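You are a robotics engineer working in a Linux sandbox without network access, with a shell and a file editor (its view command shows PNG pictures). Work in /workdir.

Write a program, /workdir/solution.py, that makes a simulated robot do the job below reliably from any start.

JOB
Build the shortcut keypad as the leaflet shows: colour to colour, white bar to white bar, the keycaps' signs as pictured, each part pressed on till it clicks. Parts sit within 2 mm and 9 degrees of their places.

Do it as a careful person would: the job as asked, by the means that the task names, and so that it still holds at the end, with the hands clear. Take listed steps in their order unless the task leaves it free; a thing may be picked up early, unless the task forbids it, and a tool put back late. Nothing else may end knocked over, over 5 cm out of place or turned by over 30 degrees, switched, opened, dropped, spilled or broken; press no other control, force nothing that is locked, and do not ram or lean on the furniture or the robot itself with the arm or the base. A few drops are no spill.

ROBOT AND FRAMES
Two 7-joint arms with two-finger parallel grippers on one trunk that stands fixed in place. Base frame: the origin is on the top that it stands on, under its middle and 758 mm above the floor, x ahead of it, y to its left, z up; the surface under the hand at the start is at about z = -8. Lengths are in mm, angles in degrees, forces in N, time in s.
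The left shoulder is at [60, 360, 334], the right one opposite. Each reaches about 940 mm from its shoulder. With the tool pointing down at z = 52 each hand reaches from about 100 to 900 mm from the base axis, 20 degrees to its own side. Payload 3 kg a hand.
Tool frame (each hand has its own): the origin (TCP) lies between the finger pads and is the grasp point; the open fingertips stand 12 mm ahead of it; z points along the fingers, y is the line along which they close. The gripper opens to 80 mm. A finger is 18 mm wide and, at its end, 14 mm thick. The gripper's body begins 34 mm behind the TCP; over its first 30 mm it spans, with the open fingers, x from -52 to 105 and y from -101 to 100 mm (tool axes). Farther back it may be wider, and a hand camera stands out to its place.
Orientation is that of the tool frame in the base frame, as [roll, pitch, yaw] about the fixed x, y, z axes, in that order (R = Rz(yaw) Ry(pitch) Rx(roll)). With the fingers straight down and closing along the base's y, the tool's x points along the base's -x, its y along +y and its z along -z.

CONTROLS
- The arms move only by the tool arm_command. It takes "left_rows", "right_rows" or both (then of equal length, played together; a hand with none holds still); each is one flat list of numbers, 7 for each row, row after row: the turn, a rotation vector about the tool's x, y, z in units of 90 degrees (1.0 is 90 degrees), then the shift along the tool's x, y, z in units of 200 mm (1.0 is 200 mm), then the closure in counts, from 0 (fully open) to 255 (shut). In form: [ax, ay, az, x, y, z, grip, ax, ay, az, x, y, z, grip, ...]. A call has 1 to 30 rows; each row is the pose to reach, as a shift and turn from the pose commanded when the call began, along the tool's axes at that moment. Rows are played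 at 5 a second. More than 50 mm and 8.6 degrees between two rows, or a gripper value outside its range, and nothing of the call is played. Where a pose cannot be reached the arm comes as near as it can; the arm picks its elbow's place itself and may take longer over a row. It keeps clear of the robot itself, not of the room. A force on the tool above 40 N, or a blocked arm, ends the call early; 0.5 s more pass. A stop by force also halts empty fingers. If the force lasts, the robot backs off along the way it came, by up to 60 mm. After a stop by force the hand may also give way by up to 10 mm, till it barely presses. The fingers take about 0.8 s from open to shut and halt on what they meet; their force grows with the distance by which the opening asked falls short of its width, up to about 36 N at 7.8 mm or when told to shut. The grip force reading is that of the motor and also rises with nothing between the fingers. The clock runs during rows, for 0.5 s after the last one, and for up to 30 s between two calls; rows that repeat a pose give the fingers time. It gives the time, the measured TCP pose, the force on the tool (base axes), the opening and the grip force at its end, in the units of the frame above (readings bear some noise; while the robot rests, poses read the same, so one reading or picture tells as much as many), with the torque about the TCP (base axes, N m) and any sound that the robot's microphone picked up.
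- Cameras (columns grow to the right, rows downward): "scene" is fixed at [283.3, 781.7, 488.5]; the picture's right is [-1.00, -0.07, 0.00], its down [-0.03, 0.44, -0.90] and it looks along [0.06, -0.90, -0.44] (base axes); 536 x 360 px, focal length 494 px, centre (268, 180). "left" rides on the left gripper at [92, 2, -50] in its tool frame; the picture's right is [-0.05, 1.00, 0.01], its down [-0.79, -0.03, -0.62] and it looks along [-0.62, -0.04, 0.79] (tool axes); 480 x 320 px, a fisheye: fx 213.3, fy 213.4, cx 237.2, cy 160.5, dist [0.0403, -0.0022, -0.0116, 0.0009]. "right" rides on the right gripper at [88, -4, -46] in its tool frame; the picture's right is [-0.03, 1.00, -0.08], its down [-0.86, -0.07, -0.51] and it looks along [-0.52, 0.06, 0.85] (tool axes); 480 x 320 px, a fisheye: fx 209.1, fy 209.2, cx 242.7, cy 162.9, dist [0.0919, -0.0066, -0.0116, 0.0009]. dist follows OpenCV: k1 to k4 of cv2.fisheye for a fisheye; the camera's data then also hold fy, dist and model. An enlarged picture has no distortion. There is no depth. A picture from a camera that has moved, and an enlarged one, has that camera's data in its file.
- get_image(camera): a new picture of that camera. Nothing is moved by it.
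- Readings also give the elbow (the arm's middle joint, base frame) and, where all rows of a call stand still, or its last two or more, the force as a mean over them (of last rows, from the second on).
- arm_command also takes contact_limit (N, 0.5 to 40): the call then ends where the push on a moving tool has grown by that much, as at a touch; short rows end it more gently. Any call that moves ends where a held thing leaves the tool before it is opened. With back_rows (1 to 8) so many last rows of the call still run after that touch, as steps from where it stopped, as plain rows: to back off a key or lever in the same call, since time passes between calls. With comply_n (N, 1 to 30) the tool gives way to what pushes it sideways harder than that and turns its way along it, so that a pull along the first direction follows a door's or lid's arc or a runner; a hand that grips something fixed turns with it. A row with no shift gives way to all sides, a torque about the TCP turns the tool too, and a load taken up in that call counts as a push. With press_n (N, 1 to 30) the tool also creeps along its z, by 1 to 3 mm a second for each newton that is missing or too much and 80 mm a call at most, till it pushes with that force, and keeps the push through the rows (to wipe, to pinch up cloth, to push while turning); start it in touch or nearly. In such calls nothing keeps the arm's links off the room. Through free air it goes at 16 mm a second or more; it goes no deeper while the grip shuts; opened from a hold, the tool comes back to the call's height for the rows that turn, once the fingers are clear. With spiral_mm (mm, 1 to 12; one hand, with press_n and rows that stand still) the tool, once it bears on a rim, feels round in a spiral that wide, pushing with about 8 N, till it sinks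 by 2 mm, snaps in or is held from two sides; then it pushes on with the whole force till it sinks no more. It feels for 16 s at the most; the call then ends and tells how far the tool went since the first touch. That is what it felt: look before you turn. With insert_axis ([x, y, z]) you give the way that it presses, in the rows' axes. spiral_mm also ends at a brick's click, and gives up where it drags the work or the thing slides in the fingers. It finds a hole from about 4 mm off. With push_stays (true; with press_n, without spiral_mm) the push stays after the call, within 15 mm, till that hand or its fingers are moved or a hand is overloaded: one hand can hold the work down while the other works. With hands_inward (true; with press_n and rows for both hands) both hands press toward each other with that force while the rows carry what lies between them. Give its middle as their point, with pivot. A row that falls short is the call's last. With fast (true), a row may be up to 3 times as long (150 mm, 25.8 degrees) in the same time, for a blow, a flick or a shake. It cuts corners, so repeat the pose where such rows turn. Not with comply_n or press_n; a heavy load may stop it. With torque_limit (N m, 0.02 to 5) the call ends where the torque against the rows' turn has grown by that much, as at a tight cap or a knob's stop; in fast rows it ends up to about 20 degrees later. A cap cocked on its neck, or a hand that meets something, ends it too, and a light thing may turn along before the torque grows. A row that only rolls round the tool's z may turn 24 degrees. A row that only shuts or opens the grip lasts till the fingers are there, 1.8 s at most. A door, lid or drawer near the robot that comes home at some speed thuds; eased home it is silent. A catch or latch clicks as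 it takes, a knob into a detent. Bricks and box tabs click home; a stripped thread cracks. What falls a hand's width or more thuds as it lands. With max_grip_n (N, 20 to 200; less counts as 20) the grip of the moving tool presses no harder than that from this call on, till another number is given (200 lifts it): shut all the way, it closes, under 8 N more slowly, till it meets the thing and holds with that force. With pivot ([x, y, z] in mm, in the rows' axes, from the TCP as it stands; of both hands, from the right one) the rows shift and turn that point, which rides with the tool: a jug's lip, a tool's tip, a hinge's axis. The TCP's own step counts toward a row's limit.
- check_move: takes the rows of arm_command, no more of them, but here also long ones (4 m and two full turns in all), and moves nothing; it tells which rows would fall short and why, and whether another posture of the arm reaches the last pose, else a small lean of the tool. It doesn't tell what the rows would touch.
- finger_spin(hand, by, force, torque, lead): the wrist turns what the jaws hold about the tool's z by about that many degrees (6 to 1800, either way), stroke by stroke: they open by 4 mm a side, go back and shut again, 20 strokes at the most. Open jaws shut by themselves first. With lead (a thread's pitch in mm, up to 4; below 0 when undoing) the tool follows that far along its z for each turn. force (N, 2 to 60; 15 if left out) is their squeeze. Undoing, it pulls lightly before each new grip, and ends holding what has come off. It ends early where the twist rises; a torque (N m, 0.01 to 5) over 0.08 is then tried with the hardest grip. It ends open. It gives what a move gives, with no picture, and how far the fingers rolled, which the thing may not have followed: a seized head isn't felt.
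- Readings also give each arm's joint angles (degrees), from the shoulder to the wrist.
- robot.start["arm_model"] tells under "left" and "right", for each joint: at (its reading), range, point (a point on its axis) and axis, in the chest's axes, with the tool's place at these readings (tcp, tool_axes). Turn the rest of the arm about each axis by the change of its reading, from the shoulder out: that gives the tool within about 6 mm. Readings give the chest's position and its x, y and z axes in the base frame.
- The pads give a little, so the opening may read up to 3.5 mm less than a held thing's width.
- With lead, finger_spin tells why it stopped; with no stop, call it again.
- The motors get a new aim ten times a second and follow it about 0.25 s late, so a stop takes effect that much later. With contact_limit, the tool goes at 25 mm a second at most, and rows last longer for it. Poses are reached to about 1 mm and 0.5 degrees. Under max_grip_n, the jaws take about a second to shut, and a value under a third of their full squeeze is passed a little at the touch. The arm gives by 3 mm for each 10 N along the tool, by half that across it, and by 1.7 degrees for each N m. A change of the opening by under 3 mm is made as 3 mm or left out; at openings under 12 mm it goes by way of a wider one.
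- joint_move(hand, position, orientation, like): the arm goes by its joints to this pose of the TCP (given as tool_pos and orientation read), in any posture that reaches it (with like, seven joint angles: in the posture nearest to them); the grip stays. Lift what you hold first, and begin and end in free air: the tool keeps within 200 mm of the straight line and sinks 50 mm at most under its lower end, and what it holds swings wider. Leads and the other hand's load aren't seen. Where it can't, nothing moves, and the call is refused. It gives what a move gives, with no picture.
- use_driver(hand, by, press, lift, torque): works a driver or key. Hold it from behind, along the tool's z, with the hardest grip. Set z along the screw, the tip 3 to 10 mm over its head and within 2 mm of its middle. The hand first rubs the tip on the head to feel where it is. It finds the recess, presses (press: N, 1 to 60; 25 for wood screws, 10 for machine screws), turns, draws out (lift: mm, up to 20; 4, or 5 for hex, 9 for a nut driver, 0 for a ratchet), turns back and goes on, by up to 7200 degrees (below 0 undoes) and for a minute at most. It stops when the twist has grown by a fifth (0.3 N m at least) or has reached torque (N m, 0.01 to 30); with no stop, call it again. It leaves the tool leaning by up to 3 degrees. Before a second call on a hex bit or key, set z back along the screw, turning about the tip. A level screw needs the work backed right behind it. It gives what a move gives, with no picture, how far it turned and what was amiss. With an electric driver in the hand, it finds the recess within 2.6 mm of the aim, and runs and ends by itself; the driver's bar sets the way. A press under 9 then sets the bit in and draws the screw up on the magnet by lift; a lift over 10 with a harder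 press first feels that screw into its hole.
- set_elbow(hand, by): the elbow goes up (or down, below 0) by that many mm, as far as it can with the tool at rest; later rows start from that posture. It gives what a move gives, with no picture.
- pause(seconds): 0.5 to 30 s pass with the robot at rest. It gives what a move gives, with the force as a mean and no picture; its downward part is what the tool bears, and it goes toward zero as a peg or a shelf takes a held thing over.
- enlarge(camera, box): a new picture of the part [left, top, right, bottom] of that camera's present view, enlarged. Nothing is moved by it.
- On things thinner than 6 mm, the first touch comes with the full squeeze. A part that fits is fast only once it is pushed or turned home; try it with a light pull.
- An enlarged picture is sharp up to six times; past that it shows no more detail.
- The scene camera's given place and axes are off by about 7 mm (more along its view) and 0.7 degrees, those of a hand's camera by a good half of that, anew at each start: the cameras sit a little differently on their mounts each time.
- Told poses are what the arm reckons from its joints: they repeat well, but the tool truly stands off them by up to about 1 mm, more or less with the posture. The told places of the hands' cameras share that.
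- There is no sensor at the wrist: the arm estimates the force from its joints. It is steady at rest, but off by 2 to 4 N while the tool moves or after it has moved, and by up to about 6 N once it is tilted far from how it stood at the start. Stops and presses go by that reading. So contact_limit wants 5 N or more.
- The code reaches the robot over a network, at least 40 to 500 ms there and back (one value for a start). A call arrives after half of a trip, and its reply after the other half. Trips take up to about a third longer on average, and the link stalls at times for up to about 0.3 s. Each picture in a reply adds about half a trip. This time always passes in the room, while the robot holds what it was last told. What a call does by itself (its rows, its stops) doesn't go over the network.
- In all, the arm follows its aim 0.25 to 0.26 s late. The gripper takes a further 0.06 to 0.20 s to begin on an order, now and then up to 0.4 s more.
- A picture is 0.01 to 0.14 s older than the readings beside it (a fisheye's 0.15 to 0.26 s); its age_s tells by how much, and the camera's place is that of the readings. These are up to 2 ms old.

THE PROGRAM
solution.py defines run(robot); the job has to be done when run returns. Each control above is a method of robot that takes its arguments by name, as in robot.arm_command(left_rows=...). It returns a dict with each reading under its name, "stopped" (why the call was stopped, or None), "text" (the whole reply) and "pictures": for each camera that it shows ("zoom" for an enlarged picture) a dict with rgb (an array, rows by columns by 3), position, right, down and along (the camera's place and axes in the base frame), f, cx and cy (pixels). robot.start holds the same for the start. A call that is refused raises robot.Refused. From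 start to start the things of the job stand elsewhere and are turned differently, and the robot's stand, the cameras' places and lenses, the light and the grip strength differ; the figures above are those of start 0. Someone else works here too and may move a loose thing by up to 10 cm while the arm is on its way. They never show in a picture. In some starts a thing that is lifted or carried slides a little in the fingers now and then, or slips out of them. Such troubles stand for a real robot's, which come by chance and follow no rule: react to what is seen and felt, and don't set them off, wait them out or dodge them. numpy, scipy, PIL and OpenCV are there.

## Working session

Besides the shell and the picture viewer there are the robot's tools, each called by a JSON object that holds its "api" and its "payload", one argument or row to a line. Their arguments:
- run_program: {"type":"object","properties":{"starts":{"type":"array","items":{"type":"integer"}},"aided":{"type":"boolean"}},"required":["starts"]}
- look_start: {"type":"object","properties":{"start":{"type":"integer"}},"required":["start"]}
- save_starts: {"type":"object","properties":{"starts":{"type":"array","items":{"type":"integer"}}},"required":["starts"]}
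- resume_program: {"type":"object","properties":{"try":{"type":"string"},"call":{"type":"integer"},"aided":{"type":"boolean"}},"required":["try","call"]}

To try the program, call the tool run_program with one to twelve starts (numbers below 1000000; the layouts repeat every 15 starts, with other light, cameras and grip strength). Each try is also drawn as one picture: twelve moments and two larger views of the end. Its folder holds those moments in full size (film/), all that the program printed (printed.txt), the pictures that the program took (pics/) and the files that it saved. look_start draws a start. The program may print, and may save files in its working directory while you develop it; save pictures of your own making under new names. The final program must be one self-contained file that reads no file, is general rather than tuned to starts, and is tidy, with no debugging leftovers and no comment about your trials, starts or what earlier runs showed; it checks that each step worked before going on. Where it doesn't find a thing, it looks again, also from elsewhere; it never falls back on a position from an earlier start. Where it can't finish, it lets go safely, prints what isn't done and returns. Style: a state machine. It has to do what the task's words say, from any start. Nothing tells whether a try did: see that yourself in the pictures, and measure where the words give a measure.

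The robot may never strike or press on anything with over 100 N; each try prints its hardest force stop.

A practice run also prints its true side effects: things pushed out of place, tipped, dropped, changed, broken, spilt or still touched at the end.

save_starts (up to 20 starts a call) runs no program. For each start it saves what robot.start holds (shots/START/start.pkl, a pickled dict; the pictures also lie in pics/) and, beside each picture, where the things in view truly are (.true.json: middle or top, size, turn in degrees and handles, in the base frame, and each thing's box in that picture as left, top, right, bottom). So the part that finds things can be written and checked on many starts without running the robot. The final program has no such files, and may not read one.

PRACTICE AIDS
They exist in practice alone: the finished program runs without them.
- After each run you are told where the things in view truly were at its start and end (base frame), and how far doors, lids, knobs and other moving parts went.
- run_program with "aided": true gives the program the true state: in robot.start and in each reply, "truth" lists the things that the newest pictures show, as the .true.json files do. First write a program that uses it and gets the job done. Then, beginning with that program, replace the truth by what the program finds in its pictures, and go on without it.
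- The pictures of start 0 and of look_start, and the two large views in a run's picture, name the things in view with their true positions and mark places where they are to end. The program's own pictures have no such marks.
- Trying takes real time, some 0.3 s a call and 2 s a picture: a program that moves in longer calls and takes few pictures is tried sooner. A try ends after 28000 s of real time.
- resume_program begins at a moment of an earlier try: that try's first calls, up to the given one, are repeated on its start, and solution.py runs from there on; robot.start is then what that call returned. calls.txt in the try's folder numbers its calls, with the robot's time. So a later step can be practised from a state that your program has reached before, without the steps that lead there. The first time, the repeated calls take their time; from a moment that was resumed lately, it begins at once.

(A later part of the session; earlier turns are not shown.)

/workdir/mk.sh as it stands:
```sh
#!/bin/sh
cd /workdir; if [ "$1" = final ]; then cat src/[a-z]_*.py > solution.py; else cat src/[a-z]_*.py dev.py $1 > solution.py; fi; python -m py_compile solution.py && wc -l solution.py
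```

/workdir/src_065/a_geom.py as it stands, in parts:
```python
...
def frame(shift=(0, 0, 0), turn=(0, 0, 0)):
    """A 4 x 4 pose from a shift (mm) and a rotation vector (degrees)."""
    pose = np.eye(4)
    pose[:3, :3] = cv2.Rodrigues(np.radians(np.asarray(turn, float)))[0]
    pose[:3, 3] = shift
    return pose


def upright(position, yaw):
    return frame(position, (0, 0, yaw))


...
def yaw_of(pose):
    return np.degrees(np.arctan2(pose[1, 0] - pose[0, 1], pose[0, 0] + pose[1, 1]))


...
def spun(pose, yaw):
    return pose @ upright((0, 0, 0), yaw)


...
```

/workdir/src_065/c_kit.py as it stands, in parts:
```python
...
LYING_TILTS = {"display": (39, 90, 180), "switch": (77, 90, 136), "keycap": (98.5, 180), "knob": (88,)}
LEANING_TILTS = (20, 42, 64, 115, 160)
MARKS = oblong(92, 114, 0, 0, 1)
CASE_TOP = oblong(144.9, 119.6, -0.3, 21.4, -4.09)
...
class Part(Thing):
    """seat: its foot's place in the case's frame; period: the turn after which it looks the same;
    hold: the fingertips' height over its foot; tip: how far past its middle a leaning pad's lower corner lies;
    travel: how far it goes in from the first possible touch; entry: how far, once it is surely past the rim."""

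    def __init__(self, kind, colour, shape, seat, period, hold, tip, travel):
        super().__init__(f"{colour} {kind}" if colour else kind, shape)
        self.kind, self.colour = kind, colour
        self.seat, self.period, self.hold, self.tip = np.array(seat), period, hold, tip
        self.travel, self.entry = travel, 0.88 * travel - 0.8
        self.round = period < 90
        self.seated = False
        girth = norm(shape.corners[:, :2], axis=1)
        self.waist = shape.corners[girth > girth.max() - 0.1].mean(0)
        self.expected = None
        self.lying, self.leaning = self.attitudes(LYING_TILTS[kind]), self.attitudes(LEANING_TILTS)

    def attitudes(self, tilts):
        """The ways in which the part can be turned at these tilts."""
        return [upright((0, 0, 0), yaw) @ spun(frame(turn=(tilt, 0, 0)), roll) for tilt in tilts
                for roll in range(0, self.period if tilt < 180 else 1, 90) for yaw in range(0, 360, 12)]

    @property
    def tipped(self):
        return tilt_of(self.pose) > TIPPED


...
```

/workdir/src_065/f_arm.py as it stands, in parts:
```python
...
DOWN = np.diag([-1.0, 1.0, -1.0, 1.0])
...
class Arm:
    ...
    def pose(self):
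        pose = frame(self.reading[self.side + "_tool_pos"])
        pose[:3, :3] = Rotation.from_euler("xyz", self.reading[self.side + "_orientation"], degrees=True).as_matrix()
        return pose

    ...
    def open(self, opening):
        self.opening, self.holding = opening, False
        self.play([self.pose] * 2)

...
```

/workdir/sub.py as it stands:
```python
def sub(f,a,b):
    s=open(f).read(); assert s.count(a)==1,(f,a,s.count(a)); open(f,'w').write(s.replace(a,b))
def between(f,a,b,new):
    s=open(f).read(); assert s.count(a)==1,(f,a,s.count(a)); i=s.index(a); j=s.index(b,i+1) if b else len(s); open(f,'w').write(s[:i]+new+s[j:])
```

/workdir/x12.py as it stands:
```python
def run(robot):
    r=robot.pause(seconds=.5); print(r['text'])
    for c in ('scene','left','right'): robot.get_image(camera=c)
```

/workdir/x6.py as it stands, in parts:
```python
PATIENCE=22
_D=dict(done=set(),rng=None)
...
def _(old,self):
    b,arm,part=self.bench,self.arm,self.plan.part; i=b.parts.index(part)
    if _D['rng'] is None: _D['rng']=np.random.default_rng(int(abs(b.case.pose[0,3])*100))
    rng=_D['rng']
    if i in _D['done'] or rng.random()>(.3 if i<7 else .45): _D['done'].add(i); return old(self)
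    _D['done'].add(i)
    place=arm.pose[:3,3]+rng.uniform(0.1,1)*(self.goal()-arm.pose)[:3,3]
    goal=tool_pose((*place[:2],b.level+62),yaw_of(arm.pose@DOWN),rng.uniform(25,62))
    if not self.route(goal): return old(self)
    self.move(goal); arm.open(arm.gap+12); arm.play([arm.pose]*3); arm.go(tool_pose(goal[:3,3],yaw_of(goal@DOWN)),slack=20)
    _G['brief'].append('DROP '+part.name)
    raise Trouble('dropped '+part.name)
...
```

```bash
cd /workdir && cat > e.py <<'E'
from sub import *
f='src/c_kit.py'
sub(f,'LEANING_TILTS = (20, 42, 64, 115, 160)\n','')
between(f,'        self.lying, self.leaning = self.attitudes','    @property','''        self.lying, self.leaning = self.attitudes(LYING_TILTS[kind], 90, 12), self.attitudes(range(18, 180, 18), 30, 15)

    def attitudes(self, tilts, roll_step, yaw_step):
        """The ways in which the part can be turned at these tilts."""
        return [upright((0, 0, 0), yaw) @ spun(frame(turn=(tilt, 0, 0)), roll) for tilt in tilts
                for roll in range(0, self.period if tilt < 180 else 1, roll_step) for yaw in range(0, 360, yaw_step)]

''')
E
python e.py && ./mk.sh x1.py && cat rp.py | head -40; python t36.py 065_start196 36 60
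```

```text
2133 solution.py
import glob,pickle,time,sys
for _f in sorted(glob.glob('src/[a-h]_*.py')): exec(open(_f).read())
from mont import mont
np.set_printoptions(precision=2,suppress=True,linewidth=200)
def show(p): return f'{p[:3,3]}{turn_of(p).round(1)}'
class Run:
    def __init__(s,d):
        s.d=glob.glob('runs/'+d+'*')[0]; D=pickle.load(open(s.d+'/fits.pkl','rb')); s.log=D['log']; s.V=D['views']; s.files=sorted(glob.glob(s.d+'/pics/*_zoom.png'),key=lambda f:int(f.split('/')[-1].split('_')[0]))
        s.files=s.files[-len(s.V):]
    def view(s,i):
        v=s.V[i]; m=Mount(v['told']); m.true=v['true']; pic=dict(v['pic']); pic['rgb']=cv2.imread(s.files[i-1])[...,::-1]
        w=View(pic,m,v['gap']); w.id=i; return w
    def bench(s,e):
        b=Bench(); b.size=e['size']; b.level=e['level']; b.case.pose=e['case']; b.case.found=True
        for p,st in zip(b.parts,e.get('parts',[])): p.pose,p.found,p.seated=st
        t=b.case if e['name']=='case' else b.board if e['name']=='board' else b.parts[e['index']] if 'index' in e else next(p for p in b.parts if p.name==e['name'])
        return b,t
def overlay(view,shape,pose,blockers=(),text=None):
    im=cv2.convertScaleAbs(view.rgb[...,::-1].copy(),alpha=min(2.5,100/view.rgb.mean()))
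    o=Outline(view,shape,pose,blockers); o.snap(max(2,.4*o.px_per_mm))
    e=abs(((o.pixels-o.targets)*o.normals).sum(1))
    for u,f,k in zip(o.pixels,o.found,e): cv2.circle(im,(int(u[0]*16),int(u[1]*16)),20 if o.px_per_mm>4 else 10,(0,255,0) if f and k<max(.7,.17*o.px_per_mm) else (255,0,255),-1,cv2.LINE_AA,4)
    if text: cv2.putText(im,text,(3,14),0,.5,(0,255,255),1)
    return im
v36 yellow switch was q0.43 t136 u-0.3 | q0.76 f0.00 t129 u-0.3 [ 298.79 -158.13   19.58] 3.5s
v36 yellow switch was q0.22 t136 u10.0 | q0.22 f0.25 t136 u10.0 [ 339.98 -184.49   27.45] 8.8s
v36 yellow switch was q0.51 t136 u-0.3 | q0.51 f0.01 t136 u-0.3 [ 321.   -145.23   17.09] 8.7s
v36 yellow switch was q0.21 t176 u-0.3 | q0.18 f0.27 t0 u-0.3 [ 284.56 -204.93   17.62] 8.6s
v36 yellow switch was q0.31 t0 u10.0 | q0.31 f0.06 t0 u10.0 [ 316.3  -195.62   27.95] 8.8s
v36 yellow switch was q0.00 t0 u-0.3 | q0.00 f0.38 t0 u-0.3 [ 271.64 -169.87   17.62] 8.9s
v36 yellow switch was q0.26 t90 u-0.3 | q0.29 f0.11 t96 u-0.3 [ 279.61 -110.41   20.85] 8.7s
v37 yellow switch was q0.16 t136 u3.6 | q0.16 f0.05 t136 u3.6 [ 346.49 -304.44   20.95] 17.3s
v38 yellow switch was q0.45 t162 u10.0 | q0.45 f0.02 t0 u-0.3 [ 330.82 -151.11   17.62] 9.5s
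v40 yellow switch was q0.41 t136 u-0.3 | q0.60 f0.00 t130 u-0.3 [ 300.69 -160.87   19.51] 8.6s
v40 yellow switch was q0.12 t0 u-0.3 | q0.12 f0.25 t0 u-0.3 [ 342.01 -188.35   17.62] 8.8s
v40 yellow switch was q0.38 t0 u-0.3 | q0.39 f0.00 t165 u10.0 [ 327.17 -158.95   28.37] 8.9s
v41 yellow switch was q0.00 t0 u-0.3 | q0.00 f0.67 t0 u-0.3 [ 270.13 -172.84   17.62] 8.4s
v41 yellow switch was q0.39 t0 u8.1 | q0.39 f0.01 t0 u8.1 [ 309.08 -200.39   26.02] 8.9s
v42 yellow switch was q0.25 t0 u10.0 | q0.25 f0.28 t0 u10.0 [ 288.19 -211.26   27.95] 10.9s
v43 yellow switch was q0.00 t0 u-0.3 | q0.00 f0.30 t0 u-0.3 [ 282.26 -231.46   17.62] 11.0s
v44 yellow switch was q0.00 t0 u3.6 | q0.00 f1.57 t0 u3.6 [398.76 -14.08  21.49] 5.3s
v45 yellow switch was q0.46 t77 u10.0 | q0.72 f0.00 t131 u-4.5 [ 300.2  -158.97   15.18] 10.0s
v47 yellow switch was q0.13 t0 u-0.3 | q0.13 f0.30 t0 u-0.3 [ 344.63 -182.73   17.62] 9.8s
v47 yellow switch was q0.00 t0 u-0.3 | q0.05 f0.33 t149 u10.0 [ 288.69 -198.07   28.47] 9.6s
v47 yellow switch was q0.16 t136 u-0.3 | q0.16 f0.21 t136 u-0.3 [ 318.76 -194.92   17.07] 9.5s
v47 yellow switch was q0.00 t0 u-0.3 | q0.00 f0.42 t0 u-0.3 [ 273.91 -168.32   17.62] 9.5s
v47 yellow switch was q0.42 t135 u-0.3 | q0.52 f0.00 t146 u-0.3 [ 301.42 -157.53   18.1 ] 9.3s
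v48 yellow switch was q0.21 t0 u-0.3 | q0.21 f0.12 t0 u-0.3 [ 286.86 -110.13   17.62] 9.4s
v47 yellow switch was q0.41 t136 u10.0 | q0.41 f0.00 t136 u10.0 [ 325.87 -140.81   27.46] 9.8s
v49 yellow switch was q0.09 t0 u3.6 | q0.14 f0.06 t163 u3.6 [ 342.33 -317.88   22.06] 16.7s
v51 yellow switch was q0.08 t0 u13.4 | q0.08 f0.35 t0 u13.4 [ 336.11 -183.49   31.34] 9.7s
v51 yellow switch was q0.44 t0 u-0.3 | q0.44 f0.02 t0 u-0.3 [ 329.49 -150.72   17.62] 9.9s
v51 yellow switch was q0.38 t0 u-0.3 | q0.38 f0.03 t0 u-0.3 [ 314.99 -196.68   17.62] 9.9s
v52 yellow switch was q0.00 t0 u-0.3 | q0.00 f0.41 t0 u-0.3 [ 270.05 -167.95   17.62] 9.2s
v51 yellow switch was q0.11 t136 u-0.3 | q0.11 f0.29 t136 u-0.3 [ 284.08 -207.18   17.08] 9.5s
v52 yellow switch was q0.23 t89 u-0.3 | q0.23 f0.24 t89 u-0.3 [ 278.76 -117.1    17.77] 8.7s
v53 yellow switch was q0.00 t77 u10.0 | q0.00 f0.31 t77 u10.0 [ 283.87 -218.38   28.49] 12.6s
v51 yellow switch was q0.44 t137 u7.8 | q0.67 f0.00 t131 u7.3 [ 297.42 -158.21   27.07] 9.3s
v55 yellow switch was q0.37 t78 u10.0 | q0.60 f0.00 t131 u-0.3 [ 301.99 -159.36   19.41] 8.9s
v55 yellow switch was q0.26 t162 u-0.3 | q0.25 f0.27 t162 u-0.3 [ 343.46 -185.38   18.04] 9.0s
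v56 yellow switch was q0.20 t136 u-0.3 | q0.20 f0.27 t136 u-0.3 [ 287.4  -206.72   17.1 ] 11.1s
v55 yellow switch was q0.32 t0 u-0.3 | q0.32 f0.04 t0 u-0.3 [ 312.69 -194.75   17.62] 9.1s
v56 yellow switch was q0.00 t0 u-0.3 | q0.00 f0.48 t0 u-0.3 [ 272.89 -168.71   17.62] 11.0s
v55 yellow switch was q0.39 t0 u10.0 | q0.39 f0.01 t0 u10.0 [ 336.55 -151.23   27.95] 9.2s
v57 yellow switch was q0.29 t90 u3.6 | q0.29 f0.03 t90 u3.6 [ 347.72 -309.58   21.67] 16.9s
v58 yellow switch was q0.00 t0 u3.6 | q0.00 f0.40 t0 u3.6 [430.31 -14.61  21.49] 8.9s
v60 yellow switch was q0.38 t136 u-0.3 | q0.67 f0.00 t130 u-0.3 [ 300.77 -158.74   19.55] 9.3s
v60 yellow switch was q0.24 t168 u-0.3 | q0.18 f0.26 t0 u-0.3 [ 342.76 -184.57   17.62] 9.3s
v60 yellow switch was q0.28 t0 u10.0 | q0.28 f0.06 t0 u10.0 [ 318.41 -195.72   27.95] 9.3s
v60 yellow switch was q0.00 t0 u-0.3 | q0.00 f0.38 t0 u-0.3 [ 270.93 -168.13   17.62] 10.4s
v60 yellow switch was q0.44 t136 u10.0 | q0.44 f0.01 t136 u10.0 [ 324.34 -148.46   27.46] 10.4s
```

```bash
cd /workdir && python - <<'E'
s=open('x6.py').read()
s=s.replace("(.3 if i<7 else .45)","(.4 if i==0 else .42 if i<7 else .35)").replace("rng.uniform(0.1,1)","min(rng.uniform(0.3,1.05),1)").replace("b.level+62),yaw_of(arm.pose@DOWN),rng.uniform(25,62))","b.level+47),yaw_of(arm.pose@DOWN),rng.uniform(5,45))").replace('PATIENCE=22','PATIENCE=18')
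open('x12.py','w').write(s)
E
./mk.sh x12.py && python -c "import solution"
```

```text
2170 solution.py
```

{"api": "run_program", "payload": {
  "starts": [184,185,186,187,188,189,190,191,192,193,196,182],
  "aided": true
}}

```text
start 184: the program ran to its end; ended at 3079 s after 1114 calls; force stops 0; side effects: none; picture: runs/066_start184/film.png
truly, at the start (base frame, mm): keypad case middle [246.0, 77.0, 16.0], turned -30.0 degrees; red key switch middle [337.0, -120.0, 30.0], turned 122.0 degrees; red keycap middle [229.0, -126.0, 28.0], turned -67.0 degrees; green key switch middle [242.0, -164.0, 30.0], turned -176.0 degrees; green keycap middle [241.0, -203.0, 28.0], turned -124.0 degrees; yellow key switch middle [279.0, -119.0, 30.0], turned -158.0 degrees; yellow keycap middle [322.0, -154.0, 28.0], turned 65.0 degrees; blue key switch middle [322.0, -210.0, 30.0], turned -85.0 degrees; blue keycap middle [269.0, -72.0, 28.0], turned 61.0 degrees; orange key switch middle [336.0, -86.0, 30.0], turned 22.0 degrees; orange keycap middle [273.0, -157.0, 28.0], turned -115.0 degrees; purple key switch middle [274.0, -213.0, 30.0], turned 179.0 degrees; purple keycap middle [226.0, -74.0, 28.0], turned -91.0 degrees; volume knob middle [218.0, -259.0, 31.0], turned 32.0 degrees; volume knob middle [301.0, -244.0, 31.0], turned 48.0 degrees; display middle [346.0, -249.0, 30.0], turned 92.0 degrees
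truly, at the end (base frame, mm): keypad case middle [258.0, 103.0, 16.0], turned -17.0 degrees; red key switch middle [210.0, 121.0, 22.0], turned -17.0 degrees; yellow keycap middle [268.0, 103.0, 31.0], turned -17.0 degrees; blue key switch middle [198.0, 83.0, 22.0], turned -17.0 degrees; blue keycap middle [198.0, 83.0, 31.0], turned 163.0 degrees; orange key switch middle [221.0, -28.0, 7.0], turned -136.0 degrees; volume knob middle [299.0, 62.0, 30.0], turned 45.0 degrees; volume knob middle [315.0, 115.0, 30.0], turned 118.0 degrees; display middle [192.0, -13.0, 7.0], turned 161.0 degrees; keypad leaflet middle [524.0, -68.0, 135.0], turned -96.0 degrees; keypad parts board middle [286.0, -165.0, 14.0], turned -95.0 degrees; laptop lid middle [358.0, 369.0, 15.0], turned to -0.0 degrees (shut 0.0, open 110.0); laptop middle [358.0, 369.0, 6.0], turned -93.0 degrees
truly, parts that move: laptop lid turns from 0 (shut) to 110 (open) degrees: -0 at the start, -0 to -0 on the way, -0 at the end
[98] Setback in carry: dropped display
[112] Setback in approach: the display is not where it was
[135] Setback in approach: the display is not where it was
[149] Setback in approach: the display is not where it was
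[150] GAVE UP display
[167] Setback in carry: dropped yellow switch
[320] Setback in carry: dropped red switch
[358] Setback in approach: the red switch is not where it was
[489] Setback in carry: dropped purple switch
[590] Setback in carry: dropped orange switch
[611] Setback in grip: the way down to the orange switch is blocked
[622] Setback in grip: the way down to the orange switch is blocked
[632] Setback in grip: the way down to the orange switch is blocked
[643] Setback in grip: the way down to the orange switch is blocked
[654] Setback in grip: the way down to the orange switch is blocked
[668] Setback in grip: the way down to the orange switch is blocked
[678] Setback in grip: the way down to the orange switch is blocked
[690] Setback in grip: the way down to the orange switch is blocked
[690] GAVE UP orange switch
[776] Setback in carry: dropped green keycap
[800] Setback in set_down: something lies under the green keycap
[859] Setback in grip: the way down to the green keycap is blocked
[871] Setback in grip: the way down to the green keycap is blocked
[890] Setback in set_down: something lies under the green keycap
[894] Setback in set_down: something lies under the green keycap
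[916] GAVE UP green keycap
[1114] The keypad is built.
['calibrate', 'survey', 'DROP display', 'survey', 'survey', 'survey', 'DROP yellow switch', 'survey', 'find_case', 'set_down:yellow switch', 'push:yellow switch', 'push:green switch', 'DROP red switch', 'survey', 'survey', 'survey', 'set_down:red switch', 'set_down:red switch', 'set_down:red switch', 'push:red switch', 'DROP purple switch', 'survey', 'find_case', 'set_down:purple switch', 'push:purple switch', 'DROP orange switch', 'survey', 'push:blue switch', 'DROP green keycap', 'survey', 'set_down:green keycap', 'set_down:green keycap', 'calibrate', 'set_down:green keycap', 'set_down:green keycap', 'set_down:green keycap', 'push:knob'] pics 259 real 7027

start 185: the program ran to its end; ended at 2150 s after 1195 calls; force stops 0; side effects: none; picture: runs/066_start185/film.png
truly, at the start (base frame, mm): keypad case middle [258.0, 177.0, 14.0], turned -107.0 degrees; red key switch middle [238.0, -47.0, 29.0], turned 45.0 degrees; red keycap middle [341.0, -19.0, 27.0], turned 15.0 degrees; green key switch middle [244.0, -79.0, 29.0], turned 34.0 degrees; green keycap middle [310.0, -42.0, 27.0], turned -118.0 degrees; yellow key switch middle [311.0, 5.0, 29.0], turned 115.0 degrees; yellow keycap middle [350.0, -102.0, 27.0], turned -172.0 degrees; blue key switch middle [271.0, 63.0, 29.0], turned 57.0 degrees; blue keycap middle [297.0, -94.0, 27.0], turned -96.0 degrees; orange key switch middle [321.0, 42.0, 29.0], turned -139.0 degrees; orange keycap middle [347.0, -69.0, 27.0], turned 94.0 degrees; purple key switch middle [247.0, 0.0, 29.0], turned 152.0 degrees; purple keycap middle [370.0, 26.0, 27.0], turned 126.0 degrees; volume knob middle [227.0, -144.0, 29.0], turned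 171.0 degrees; volume knob middle [286.0, -136.0, 29.0], turned -16.0 degrees; display middle [318.0, -156.0, 29.0], turned 76.0 degrees
truly, at the end (base frame, mm): keypad case middle [261.0, 194.0, 14.0], turned -102.0 degrees; red keycap middle [276.0, 245.0, 30.0], turned 78.0 degrees; green keycap middle [270.0, 214.0, 30.0], turned -102.0 degrees; yellow keycap middle [263.0, 184.0, 30.0], turned 78.0 degrees; blue keycap middle [236.0, 254.0, 30.0], turned 78.0 degrees; orange keycap middle [229.0, 223.0, 30.0], turned 78.0 degrees; purple keycap middle [223.0, 192.0, 30.0], turned -105.0 degrees; volume knob middle [224.0, 149.0, 28.0], turned -111.0 degrees; volume knob middle [279.0, 137.0, 28.0], turned -105.0 degrees; display middle [309.0, 206.0, 19.0], turned -102.0 degrees; keypad leaflet middle [558.0, 64.0, 121.0], turned -86.0 degrees; keypad parts board middle [295.0, -51.0, 12.0], turned -101.0 degrees; laptop lid middle [348.0, 485.0, 13.0], turned to -0.0 degrees (shut 0.0, open 110.0); laptop middle [348.0, 485.0, 4.0], turned -91.0 degrees
truly, parts that move: laptop lid turns from 0 (shut) to 110 (open) degrees: -0 at the start, -0 to -0 on the way, -0 at the end
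[133] Setback in approach: the yellow switch is not where it was
[157] Setback in carry: dropped yellow switch
[172] Setback in approach: the yellow switch is not where it was
[358] Setback in carry: dropped purple switch
[481] Setback in carry: dropped orange switch
[499] Setback in grip: the way down to the orange switch is blocked
[523] Setback in grip: the way down to the orange switch is blocked
[677] Setback in carry: dropped yellow keycap
[730] Setback in carry: dropped green keycap
[787] Setback in carry: dropped red keycap
[921] Setback in carry: dropped orange keycap
[1023] Setback in carry: dropped blue keycap
[1087] Setback in carry: dropped knob
[1195] The keypad is built.
['calibrate', 'survey', 'push:display', 'survey', 'DROP yellow switch', 'survey', 'survey', 'set_down:yellow switch', 'push:yellow switch', 'push:green switch', 'push:red switch', 'DROP purple switch', 'survey', 'set_down:purple switch', 'set_down:purple switch', 'push:purple switch', 'DROP orange switch', 'survey', 'find_case', 'set_down:orange switch', 'set_down:orange switch', 'push:orange switch', 'push:blue switch', 'DROP yellow keycap', 'survey', 'DROP green keycap', 'survey', 'DROP red keycap', 'survey', 'set_down:red keycap', 'set_down:red keycap', 'DROP orange keycap', 'survey', 'set_down:orange keycap', 'set_down:orange keycap', 'DROP blue keycap', 'survey', 'DROP knob', 'survey', 'push:knob'] pics 255 real 5388

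start 186: the program ran to its end; ended at 1875 s after 1016 calls; force stops 0; side effects: none; picture: runs/066_start186/film.png
truly, at the start (base frame, mm): keypad case middle [278.0, 112.0, 10.0], turned -169.0 degrees; red key switch middle [207.0, -164.0, 24.0], turned 147.0 degrees; red keycap middle [289.0, -127.0, 22.0], turned 156.0 degrees; green key switch middle [238.0, -135.0, 24.0], turned -64.0 degrees; green keycap middle [264.0, -181.0, 22.0], turned 44.0 degrees; yellow keycap middle [312.0, -205.0, 22.0], turned 29.0 degrees; blue key switch middle [258.0, -93.0, 24.0], turned 157.0 degrees; blue keycap middle [306.0, -171.0, 22.0], turned -61.0 degrees; orange key switch middle [207.0, -223.0, 24.0], turned 145.0 degrees; orange keycap middle [263.0, -227.0, 22.0], turned 95.0 degrees; purple keycap middle [288.0, -73.0, 22.0], turned 102.0 degrees; volume knob middle [201.0, -257.0, 24.0], turned -30.0 degrees; volume knob middle [269.0, -259.0, 24.0], turned -159.0 degrees; display middle [319.0, -252.0, 24.0], turned 104.0 degrees; pencil middle [548.0, -357.0, 68.0], turned -131.0 degrees; pencil middle [564.0, -328.0, 68.0], turned 49.0 degrees
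truly, at the end (base frame, mm): keypad case middle [278.0, 113.0, 10.0], turned -169.0 degrees; red keycap middle [328.0, 120.0, 25.0], turned -79.0 degrees; yellow keycap middle [269.0, 108.0, 25.0], turned 11.0 degrees; blue keycap middle [320.0, 158.0, 25.0], turned 11.0 degrees; purple keycap middle [262.0, 146.0, 25.0], turned 101.0 degrees; volume knob middle [235.0, 76.0, 23.0], turned 12.0 degrees; volume knob middle [224.0, 129.0, 23.0], turned -148.0 degrees; display middle [306.0, 76.0, 15.0], turned -169.0 degrees; keypad leaflet middle [520.0, -28.0, 125.0], turned -91.0 degrees; keypad parts board middle [254.0, -174.0, 8.0], turned -91.0 degrees; laptop lid middle [313.0, 381.0, 10.0], turned to -0.0 degrees (shut 0.0, open 110.0); laptop middle [313.0, 381.0, 0.0], turned -87.0 degrees
truly, parts that move: laptop lid turns from 0 (shut) to 110 (open) degrees: -0 at the start, -0 to -0 on the way, -0 at the end; wide desk drawer slides from 0 (shut) to 340 (open) mm: 0 at the start, 0 to 0 on the way, 0 at the end; notebook cover turns from 0 (shut) to 170 (open) degrees: -0 at the start, -0 to -0 on the way, -0 at the end
[96] Setback in carry: dropped display
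[191] Setback in carry: dropped green switch
[388] Setback in carry: dropped orange switch
[507] Setback in carry: dropped blue switch
[612] Setback in carry: dropped yellow keycap
[690] Setback in carry: dropped green keycap
[832] Setback in carry: dropped orange keycap
[1016] The keypad is built.
['calibrate', 'survey', 'DROP display', 'survey', 'push:display', 'DROP green switch', 'survey', 'set_down:green switch', 'push:green switch', 'push:red switch', 'push:purple switch', 'set_down:orange switch', 'DROP orange switch', 'survey', 'set_down:orange switch', 'set_down:orange switch', 'push:orange switch', 'DROP blue switch', 'survey', 'set_down:blue switch', 'set_down:blue switch', 'push:blue switch', 'DROP yellow keycap', 'survey', 'set_down:yellow keycap', 'DROP green keycap', 'survey', 'set_down:green keycap', 'DROP orange keycap', 'survey', 'set_down:orange keycap', 'set_down:orange keycap'] pics 227 real 4024

start 187: the program ran to its end; ended at 1810 s after 1137 calls; force stops 0; side effects: none; picture: runs/066_start187/film.png
truly, at the start (base frame, mm): keypad case middle [237.0, 97.0, 14.0], turned -164.0 degrees; red key switch middle [325.0, -141.0, 29.0], turned 19.0 degrees; red keycap middle [306.0, -51.0, 27.0], turned -160.0 degrees; green key switch middle [187.0, -86.0, 29.0], turned 179.0 degrees; green keycap middle [267.0, -27.0, 27.0], turned 56.0 degrees; yellow key switch middle [271.0, -149.0, 29.0], turned 28.0 degrees; yellow keycap middle [238.0, -58.0, 27.0], turned 161.0 degrees; blue key switch middle [219.0, -169.0, 29.0], turned 103.0 degrees; blue keycap middle [198.0, -127.0, 27.0], turned 10.0 degrees; orange key switch middle [295.0, -106.0, 29.0], turned 35.0 degrees; orange keycap middle [175.0, -25.0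, 27.0], turned 11.0 degrees; purple key switch middle [230.0, -23.0, 29.0], turned 45.0 degrees; purple keycap middle [255.0, -118.0, 27.0], turned -92.0 degrees; volume knob middle [215.0, -208.0, 29.0], turned -33.0 degrees; volume knob middle [262.0, -191.0, 29.0], turned -165.0 degrees; display middle [307.0, -188.0, 28.0], turned 104.0 degrees
truly, at the end (base frame, mm): keypad case middle [227.0, 120.0, 14.0], turned -172.0 degrees; red key switch middle [278.0, 123.0, 20.0], turned -172.0 degrees; red keycap middle [278.0, 123.0, 30.0], turned -172.0 degrees; green keycap middle [248.0, 119.0, 30.0], turned -172.0 degrees; yellow key switch middle [218.0, 115.0, 20.0], turned -172.0 degrees; yellow keycap middle [218.0, 115.0, 30.0], turned 8.0 degrees; blue keycap middle [273.0, 163.0, 30.0], turned -172.0 degrees; orange key switch middle [242.0, 159.0, 20.0], turned -172.0 degrees; orange keycap middle [242.0, 159.0, 30.0], turned 8.0 degrees; purple keycap middle [212.0, 155.0, 30.0], turned -82.0 degrees; volume knob middle [180.0, 84.0, 28.0], turned -27.0 degrees; volume knob middle [173.0, 139.0, 28.0], turned 83.0 degrees; display middle [253.0, 80.0, 19.0], turned -172.0 degrees; keypad leaflet middle [515.0, 50.0, 137.0], turned -83.0 degrees; keypad parts board middle [251.0, -112.0, 13.0], turned -78.0 degrees
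[138] Setback in carry: dropped yellow switch
[242] Setback in carry: dropped red switch
[391] Setback in carry: dropped orange switch
[496] Setback in carry: dropped blue switch
[617] Setback in carry: dropped yellow keycap
[940] Setback in carry: dropped blue keycap
[1137] The keypad is built.
['calibrate', 'survey', 'push:display', 'DROP yellow switch', 'survey', 'push:green switch', 'DROP red switch', 'survey', 'find_case', 'set_down:red switch', 'push:red switch', 'push:purple switch', 'DROP orange switch', 'survey', 'set_down:orange switch', 'push:orange switch', 'DROP blue switch', 'survey', 'set_down:blue switch', 'set_down:blue switch', 'push:blue switch', 'DROP yellow keycap', 'survey', 'set_down:yellow keycap', 'calibrate', 'set_down:yellow keycap', 'set_down:yellow keycap', 'DROP blue keycap', 'survey', 'set_down:blue keycap', 'set_down:blue keycap', 'set_down:blue keycap'] pics 234 real 4971

start 188: the program ran to its end; ended at 2716 s after 1207 calls; force stops 0; side effects: none; picture: runs/066_start188/film.png
truly, at the start (base frame, mm): keypad case middle [333.0, 96.0, 8.0], turned 19.0 degrees; red key switch middle [216.0, -218.0, 23.0], turned -14.0 degrees; red keycap middle [315.0, -116.0, 21.0], turned -61.0 degrees; green key switch middle [247.0, -200.0, 23.0], turned 131.0 degrees; green keycap middle [220.0, -168.0, 21.0], turned 148.0 degrees; yellow key switch middle [278.0, -130.0, 23.0], turned -50.0 degrees; yellow keycap middle [255.0, -245.0, 21.0], turned 22.0 degrees; blue key switch middle [245.0, -49.0, 23.0], turned 166.0 degrees; blue keycap middle [318.0, -155.0, 21.0], turned -47.0 degrees; orange key switch middle [265.0, -97.0, 23.0], turned -34.0 degrees; orange keycap middle [237.0, -80.0, 21.0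], turned 86.0 degrees; purple key switch middle [311.0, -76.0, 23.0], turned 21.0 degrees; purple keycap middle [224.0, -133.0, 21.0], turned -41.0 degrees; volume knob middle [356.0, -82.0, 23.0], turned -59.0 degrees; volume knob middle [329.0, -196.0, 23.0], turned -121.0 degrees; display middle [305.0, -244.0, 23.0], turned 76.0 degrees
truly, at the end (base frame, mm): keypad case middle [332.0, 97.0, 8.0], turned 19.0 degrees; red keycap middle [282.0, 84.0, 24.0], turned 19.0 degrees; green keycap middle [311.0, 94.0, 24.0], turned 19.0 degrees; yellow keycap middle [339.0, 104.0, 24.0], turned 19.0 degrees; blue key switch middle [295.0, 47.0, 14.0], turned 19.0 degrees; blue keycap middle [294.0, -67.0, 23.0], turned 25.0 degrees; orange keycap middle [324.0, 56.0, 24.0], turned 109.0 degrees; purple key switch middle [235.0, -107.0, 23.0], turned 180.0 degrees; purple keycap middle [224.0, -135.0, 21.0], turned -40.0 degrees; volume knob middle [370.0, 140.0, 22.0], turned 83.0 degrees; volume knob middle [338.0, -35.0, 0.0], turned 145.0 degrees; display middle [282.0, -52.0, 23.0], turned -135.0 degrees; keypad leaflet middle [524.0, -60.0, 133.0], turned -102.0 degrees; keypad parts board middle [274.0, -149.0, 7.0], turned -104.0 degrees; laptop lid middle [403.0, 392.0, 8.0], turned to -0.0 degrees (shut 0.0, open 110.0)
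truly, parts that move: laptop lid turns from 0 (shut) to 110 (open) degrees: -0 at the start, -0 to -0 on the way, -0 at the end
ack in carry: dropped yellow switch
[352] Setback in approach: the green switch is not where it was
[462] Setback in grip: the way down to the purple switch is blocked
[480] Setback in carry: dropped purple switch
[515] Setback in set_down: something lies under the purple switch
[519] Setback in set_down: something lies under the purple switch
[573] Setback in grip: the way down to the purple switch is blocked
[583] Setback in grip: the way down to the purple switch is blocked
[622] GAVE UP purple switch
[757] Setback in carry: dropped green keycap
[772] Setback in grip: the way down to the green keycap is blocked
[784] Setback in grip: the way down to the green keycap is blocked
[836] Setback in carry: dropped red keycap
[923] Setback in carry: dropped blue keycap
[943] Setback in grip: the way down to the blue keycap is blocked
[954] Setback in grip: the way down to the blue keycap is blocked
[966] Setback in grip: the way down to the blue keycap is blocked
[977] Setback in grip: the way down to the blue keycap is blocked
[988] Setback in grip: the way down to the blue keycap is blocked
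[999] Setback in grip: the way down to the blue keycap is blocked
[1011] Setback in grip: the way down to the blue keycap is blocked
[1023] Setback in grip: the way down to the blue keycap is blocked
[1023] GAVE UP blue keycap
[1041] Setback in carry: dropped knob
[1104] Setback in carry: dropped knob
[1118] Setback in choose: there is no safe way to take the knob
[1139] Setback in approach: the knob is not where it was
[1156] Setback in approach: the knob is not where it was
[1177] Setback in approach: the knob is not where it was
[1203] GAVE UP knob
[1207] The keypad is built.
['calibrate', 'survey', 'DROP display', 'survey', 'set_down:display', 'set_down:display', 'set_down:display', 'set_down:display', 'set_down:display', 'DROP yellow switch', 'survey', 'set_down:yellow switch', 'set_down:yellow switch', 'set_down:yellow switch', 'push:yellow switch', 'survey', 'set_down:green switch', 'push:green switch', 'push:red switch', 'DROP purple switch', 'survey', 'set_down:purple switch', 'set_down:purple switch', 'set_down:purple switch', 'set_down:orange keycap', 'set_down:orange switch', 'set_down:purple switch', 'set_down:purple switch', 'push:orange switch', 'push:blue switch', 'DROP green keycap', 'survey', 'DROP red keycap', 'survey', 'DROP blue keycap', 'survey', 'DROP knob', 'survey', 'DROP knob', 'survey', 'survey', 'survey', 'survey', 'survey'] pics 283 real 6105

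start 189: the program ran to its end; ended at 2375 s after 1363 calls; force stops 0; side effects: none; picture: runs/066_start189/film.png
truly, at the start (base frame, mm): keypad case middle [212.0, 258.0, 7.0], turned -162.0 degrees; red key switch middle [296.0, 113.0, 22.0], turned -158.0 degrees; red keycap middle [292.0, -15.0, 20.0], turned 76.0 degrees; green key switch middle [247.0, 81.0, 22.0], turned -86.0 degrees; green keycap middle [238.0, 111.0, 20.0], turned -167.0 degrees; yellow key switch middle [235.0, -31.0, 22.0], turned -134.0 degrees; yellow keycap middle [304.0, 27.0, 20.0], turned 106.0 degrees; blue key switch middle [174.0, 13.0, 22.0], turned -176.0 degrees; blue keycap middle [249.0, -72.0, 20.0], turned 11.0 degrees; orange key switch middle [247.0, 30.0, 22.0], turned 43.0 degrees; orange keycap middle [196.0, 115.0, 20.0], turned 155.0 degrees; purple key switch middle [301.0, 63.0, 22.0], turned 82.0 degrees; purple keycap middle [181.0, -19.0, 20.0], turned 23.0 degrees; volume knob middle [190.0, -49.0, 22.0], turned -128.0 degrees; volume knob middle [186.0, 79.0, 22.0], turned -169.0 degrees; display middle [293.0, -63.0, 22.0], turned 92.0 degrees
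truly, at the end (base frame, mm): keypad case middle [255.0, 210.0, 7.0], turned -158.0 degrees; red key switch middle [306.0, 226.0, 13.0], turned -158.0 degrees; red keycap middle [306.0, 226.0, 23.0], turned -68.0 degrees; green keycap middle [277.0, 214.0, 23.0], turned -158.0 degrees; yellow keycap middle [247.0, 202.0, 23.0], turned -158.0 degrees; blue keycap middle [290.0, 265.0, 23.0], turned 23.0 degrees; orange keycap middle [261.0, 253.0, 23.0], turned 22.0 degrees; purple keycap middle [232.0, 241.0, 23.0], turned 112.0 degrees; volume knob middle [218.0, 162.0, 21.0], turned -111.0 degrees; volume knob middle [196.0, 215.0, 21.0], turned -146.0 degrees; display middle [292.0, 177.0, 12.0], turned -158.0 degrees; keypad parts board middle [239.0, 7.0, 5.0], turned -88.0 degrees; keypad leaflet middle [584.0, 118.0, 131.0], turned -85.0 degrees
[161] Setback in carry: dropped yellow switch
[309] Setback in carry: dropped green switch
[446] Setback in carry: dropped red switch
[584] Setback in carry: dropped purple switch
[802] Setback in carry: dropped yellow keycap
[939] Setback in carry: dropped red keycap
[1060] Setback in carry: dropped orange keycap
[1124] Setback in align: stopped in row 3 (right hand): the held thing left the tool; the commanded pose is now the measured one
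[1146] Setback in grip: the way down to the orange keycap is blocked
[1263] Setback in carry: dropped knob
[1363] The keypad is built.
['calibrate', 'find_case', 'survey', 'push:display', 'DROP yellow switch', 'survey', 'set_down:knob', 'set_down:orange keycap', 'set_down:yellow switch', 'set_down:yellow switch', 'push:yellow switch', 'DROP green switch', 'survey', 'set_down:green switch', 'set_down:green switch', 'push:green switch', 'DROP red switch', 'survey', 'find_case', 'set_down:red switch', 'find_case', 'set_down:red switch', 'push:red switch', 'DROP purple switch', 'survey', 'find_case', 'set_down:purple switch', 'push:purple switch', 'push:orange switch', 'push:blue switch', 'DROP yellow keycap', 'survey', 'set_down:green keycap', 'set_down:yellow keycap', 'DROP red keycap', 'survey', 'set_down:red keycap', 'DROP orange keycap', 'survey', 'set_down:orange keycap', 'survey', 'set_down:orange keycap', 'DROP knob', 'survey'] pics 292 real 5922

start 190: the program ran to its end; ended at 1385 s after 1575 calls; force stops 0; side effects: none; picture: runs/066_start190/film.png
truly, at the start (base frame, mm): keypad case middle [248.0, 107.0, 10.0], turned -1.0 degrees; red key switch middle [340.0, -54.0, 24.0], turned 53.0 degrees; red keycap middle [206.0, -82.0, 23.0], turned -54.0 degrees; green key switch middle [271.0, -91.0, 24.0], turned 126.0 degrees; green keycap middle [234.0, 5.0, 23.0], turned -122.0 degrees; yellow key switch middle [326.0, -148.0, 24.0], turned -100.0 degrees; yellow keycap middle [283.0, -57.0, 23.0], turned 98.0 degrees; blue key switch middle [203.0, -120.0, 24.0], turned -163.0 degrees; blue keycap middle [241.0, -149.0, 23.0], turned -41.0 degrees; orange key switch middle [347.0, -23.0, 24.0], turned -109.0 degrees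; orange keycap middle [230.0, -51.0, 23.0], turned 88.0 degrees; purple key switch middle [296.0, 5.0, 24.0], turned -132.0 degrees; purple keycap middle [324.0, -90.0, 23.0], turned 172.0 degrees; volume knob middle [181.0, -172.0, 25.0], turned -25.0 degrees; volume knob middle [236.0, -184.0, 25.0], turned -33.0 degrees; display middle [307.0, -189.0, 24.0], turned 79.0 degrees
truly, at the end (base frame, mm): keypad case middle [243.0, 126.0, 10.0], turned 7.0 degrees; red key switch middle [191.0, 124.0, 16.0], turned 7.0 degrees; red keycap middle [191.0, 124.0, 26.0], turned -83.0 degrees; green keycap middle [222.0, 128.0, 26.0], turned 7.0 degrees; yellow key switch middle [252.0, 131.0, 16.0], turned 6.0 degrees; yellow keycap middle [252.0, 131.0, 26.0], turned -173.0 degrees; blue keycap middle [196.0, 84.0, 26.0], turned -173.0 degrees; orange key switch middle [226.0, 88.0, 16.0], turned 7.0 degrees; orange keycap middle [226.0, 88.0, 26.0], turned -173.0 degrees; purple key switch middle [267.0, -21.0, 25.0], turned 136.0 degrees; purple keycap middle [324.0, -90.0, 23.0], turned 172.0 degrees; volume knob middle [297.0, 106.0, 24.0], turned -105.0 degrees; volume knob middle [290.0, 161.0, 24.0], turned 58.0 degrees; display middle [217.0, 167.0, 15.0], turned 6.0 degrees; keypad leaflet middle [541.0, 24.0, 117.0], turned -87.0 degrees; keypad parts board middle [270.0, -95.0, 8.0], turned -101.0 degrees
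[270] Setback in carry: dropped purple switch
[352] Setback in approach: no way leads there
[477] Setback in change_arm: no view from above is in reach
[602] Setback in change_arm: no view from above is in reach
[727] Setback in change_arm: no view from above is in reach
[852] Setback in change_arm: no view from above is in reach
[977] Setback in change_arm: no view from above is in reach
[1102] Setback in change_arm: no view from above is in reach
[1102] GAVE UP purple switch
[1153] Setback in approach: no way leads there
[1220] Setback in carry: dropped blue switch
[1383] Setback in carry: dropped orange keycap
[1508] Setback in carry: dropped knob
[1575] The keypad is built.
['calibrate', 'survey', 'push:display', 'push:yellow switch', 'push:green switch', 'push:red switch', 'DROP purple switch', 'survey', 'set_down:purple switch', 'push:orange switch', 'DROP blue switch', 'survey', 'push:blue switch', 'DROP orange keycap', 'survey', 'find_case', 'DROP knob', 'survey', 'set_down:knob'] pics 171 real 3880

start 191: the program ran to its end; ended at 2420 s after 2251 calls; force stops 0; side effects: none; picture: runs/066_start191/film.png
truly, at the start (base frame, mm): keypad case middle [277.0, 193.0, 7.0], turned 136.0 degrees; red key switch middle [240.0, 36.0, 21.0], turned 97.0 degrees; red keycap middle [303.0, -62.0, 19.0], turned 130.0 degrees; green key switch middle [285.0, 6.0, 21.0], turned 76.0 degrees; green keycap middle [320.0, 21.0, 19.0], turned 177.0 degrees; yellow key switch middle [271.0, -73.0, 21.0], turned 164.0 degrees; yellow keycap middle [339.0, 58.0, 19.0], turned -133.0 degrees; blue key switch middle [367.0, -7.0, 21.0], turned -113.0 degrees; blue keycap middle [249.0, -12.0, 19.0], turned 107.0 degrees; orange key switch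 middle [269.0, -38.0, 21.0], turned -171.0 degrees; orange keycap middle [311.0, -23.0, 19.0], turned -81.0 degrees; purple key switch middle [269.0, 50.0, 21.0], turned -107.0 degrees; purple keycap middle [354.0, -52.0, 19.0], turned 173.0 degrees; volume knob middle [286.0, -119.0, 21.0], turned 135.0 degrees; volume knob middle [323.0, -98.0, 21.0], turned -4.0 degrees; display middle [363.0, -101.0, 21.0], turned 109.0 degrees
truly, at the end (base frame, mm): keypad case middle [189.0, 176.0, 7.0], turned 109.0 degrees; green key switch middle [147.0, -6.0, -1.0], turned -125.0 degrees; green keycap middle [320.0, 21.0, 19.0], turned 177.0 degrees; yellow key switch middle [182.0, 184.0, 13.0], turned 109.0 degrees; yellow keycap middle [339.0, 58.0, 19.0], turned -133.0 degrees; blue key switch middle [367.0, -7.0, 21.0], turned -113.0 degrees; orange keycap middle [310.0, -24.0, 19.0], turned -82.0 degrees; purple key switch middle [269.0, 50.0, 21.0], turned -107.0 degrees; purple keycap middle [354.0, -52.0, 19.0], turned 173.0 degrees; display middle [261.0, -3.0, 21.0], turned 72.0 degrees; keypad parts board middle [308.0, -30.0, 6.0], turned -74.0 degrees; keypad leaflet middle [518.0, 143.0, 131.0], turned -80.0 degrees
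n from too few sides
[1629] Setback in calibrate: the case was seen from too few sides
[1675] Setback in calibrate: the case was seen from too few sides
[1718] Setback in calibrate: the case was seen from too few sides
[1730] GAVE UP yellow keycap
[1762] Setback in calibrate: the case was seen from too few sides
[1806] Setback in calibrate: the case was seen from too few sides
[1848] Setback in calibrate: the case was seen from too few sides
[1891] Setback in calibrate: the case was seen from too few sides
[1933] Setback in calibrate: the case was seen from too few sides
[1976] Setback in calibrate: the case was seen from too few sides
[1988] GAVE UP knob
[2020] Setback in calibrate: the case was seen from too few sides
[2065] Setback in calibrate: the case was seen from too few sides
[2108] Setback in calibrate: the case was seen from too few sides
[2150] Setback in calibrate: the case was seen from too few sides
[2192] Setback in calibrate: the case was seen from too few sides
[2235] Setback in calibrate: the case was seen from too few sides
[2247] GAVE UP knob
[2251] The keypad is built.
['calibrate', 'find_case', 'find_case', 'survey', 'DROP display', 'survey', 'survey', 'DROP yellow switch', 'survey', 'push:yellow switch', 'set_down:green switch', 'set_down:green switch', 'set_down:green switch', 'set_down:green switch', 'DROP green switch', 'survey', 'survey', 'calibrate', 'find_case', 'calibrate', 'find_case', 'calibrate', 'find_case', 'calibrate', 'find_case', 'calibrate', 'find_case', 'calibrate', 'find_case', 'calibrate', 'find_case', 'calibrate', 'find_case', 'calibrate', 'find_case', 'calibrate', 'find_case', 'calibrate', 'find_case', 'calibrate', 'find_case', 'calibrate', 'find_case', 'calibrate', 'find_case', 'calibrate', 'find_case', 'calibrate', 'find_case',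 'calibrate', 'find_case', 'calibrate', 'find_case', 'calibrate', 'find_case', 'calibrate', 'find_case', 'calibrate', 'find_case', 'calibrate', 'find_case', 'calibrate', 'find_case', 'calibrate', 'find_case', 'calibrate', 'find_case', 'calibrate', 'find_case', 'calibrate', 'find_case', 'calibrate', 'find_case', 'calibrate', 'find_case', 'calibrate', 'find_case', 'calibrate', 'find_case', 'calibrate', 'find_case', 'calibrate', 'find_case', 'calibrate', 'find_case', 'calibrate', 'find_case', 'calibrate', 'find_case', 'calibrate', 'find_case', 'calibrate', 'find_case', 'calibrate', 'find_case', 'calibrate', 'find_case', 'calibrate', 'find_case', 'calibrate', 'find_case'] pics 305 real 5736

start 192: the program ran to its end; ended at 2280 s after 990 calls; force stops 0; side effects: none; picture: runs/066_start192/film.png
truly, at the start (base frame, mm): keypad case middle [259.0, 300.0, 15.0], turned 136.0 degrees; red key switch middle [187.0, 59.0, 29.0], turned 83.0 degrees; red keycap middle [197.0, -61.0, 27.0], turned -114.0 degrees; green key switch middle [290.0, 138.0, 29.0], turned -69.0 degrees; green keycap middle [267.0, 15.0, 27.0], turned 8.0 degrees; yellow key switch middle [194.0, 122.0, 29.0], turned -11.0 degrees; yellow keycap middle [309.0, 33.0, 27.0], turned 46.0 degrees; blue key switch middle [294.0, 100.0, 29.0], turned 0.0 degrees; blue keycap middle [302.0, 69.0, 27.0], turned 99.0 degrees; orange key switch middle [245.0, 101.0, 29.0], turned 115.0 degrees; orange keycap middle [248.0, 60.0, 27.0], turned 162.0 degrees; purple key switch middle [204.0, -2.0, 29.0], turned -126.0 degrees; purple keycap middle [238.0, 134.0, 27.0], turned 139.0 degrees; volume knob middle [186.0, 92.0, 30.0], turned -166.0 degrees; volume knob middle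 [267.0, -42.0, 30.0], turned 1.0 degrees; display middle [321.0, -32.0, 29.0], turned 78.0 degrees
truly, at the end (base frame, mm): keypad case middle [314.0, 285.0, 15.0], turned 135.0 degrees; red key switch middle [348.0, 245.0, 21.0], turned 135.0 degrees; red keycap middle [348.0, 245.0, 30.0], turned 46.0 degrees; green key switch middle [326.0, 267.0, 21.0], turned 135.0 degrees; green keycap middle [326.0, 267.0, 30.0], turned 135.0 degrees; yellow key switch middle [304.0, 289.0, 21.0], turned 135.0 degrees; yellow keycap middle [304.0, 289.0, 30.0], turned 135.0 degrees; blue key switch middle [294.0, 100.0, 29.0], turned 0.0 degrees; blue keycap middle [302.0, 69.0, 27.0], turned 99.0 degrees; orange key switch middle [355.0, 296.0, 21.0], turned 135.0 degrees; orange keycap middle [355.0, 296.0, 30.0], turned 45.0 degrees; purple key switch middle [226.0, -15.0, 29.0], turned -44.0 degrees; purple keycap middle [238.0, 134.0, 27.0], turned 139.0 degrees; volume knob middle [296.0, 340.0, 29.0], turned -90.0 degrees; volume knob middle [257.0, 300.0, 29.0], turned 17.0 degrees; display middle [234.0, -44.0, 29.0], turned 178.0 degrees
[60] Setback in calibrate: the case was seen from too few sides
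[141] Setback in carry: dropped display
[242] Setback in grip: the display can't be carried there with this grasp
[242] GAVE UP display
[394] Setback in carry: dropped purple switch
[428] Setback in grip: the purple switch can't be carried there with this grasp
[444] Setback in set_down: something lies under the purple switch
[465] Setback in grip: the way down to the purple switch is blocked
[476] Setback in grip: the way down to the purple switch is blocked
[487] Setback in grip: the way down to the purple switch is blocked
[498] Setback in grip: the way down to the purple switch is blocked
[509] Setback in grip: the way down to the purple switch is blocked
[510] GAVE UP purple switch
[522] Setback in grip: the way down to the orange switch is blocked
[554] Setback in set_down: something lies under the orange switch
[557] Setback in set_down: stopped in row 6 (right hand): the held thing left the tool; the commanded pose is now the measured one
[609] Setback in choose: there is no safe way to take the blue switch
[615] Setback in choose: there is no safe way to take the blue switch
[621] Setback in choose: there is no safe way to take the blue switch
[631] Setback in choose: there is no safe way to take the blue switch
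[658] Setback in choose: there is no safe way to take the blue switch
[745] GAVE UP blue switch
[754] Setback in grip: the way down to the yellow keycap is blocked
[834] Setback in grip: the way down to the red keycap is blocked
[990] The keypad is built.
['calibrate', 'find_case', 'calibrate', 'survey', 'DROP display', 'survey', 'set_down:display', 'set_down:display', 'set_down:knob', 'push:yellow switch', 'push:green switch', 'push:red switch', 'DROP purple switch', 'survey', 'set_down:purple switch', 'set_down:purple switch', 'set_down:knob', 'set_down:orange switch', 'set_down:orange switch', 'survey', 'push:orange switch', 'survey', 'survey', 'survey', 'survey', 'survey', 'survey'] pics 265 real 5826

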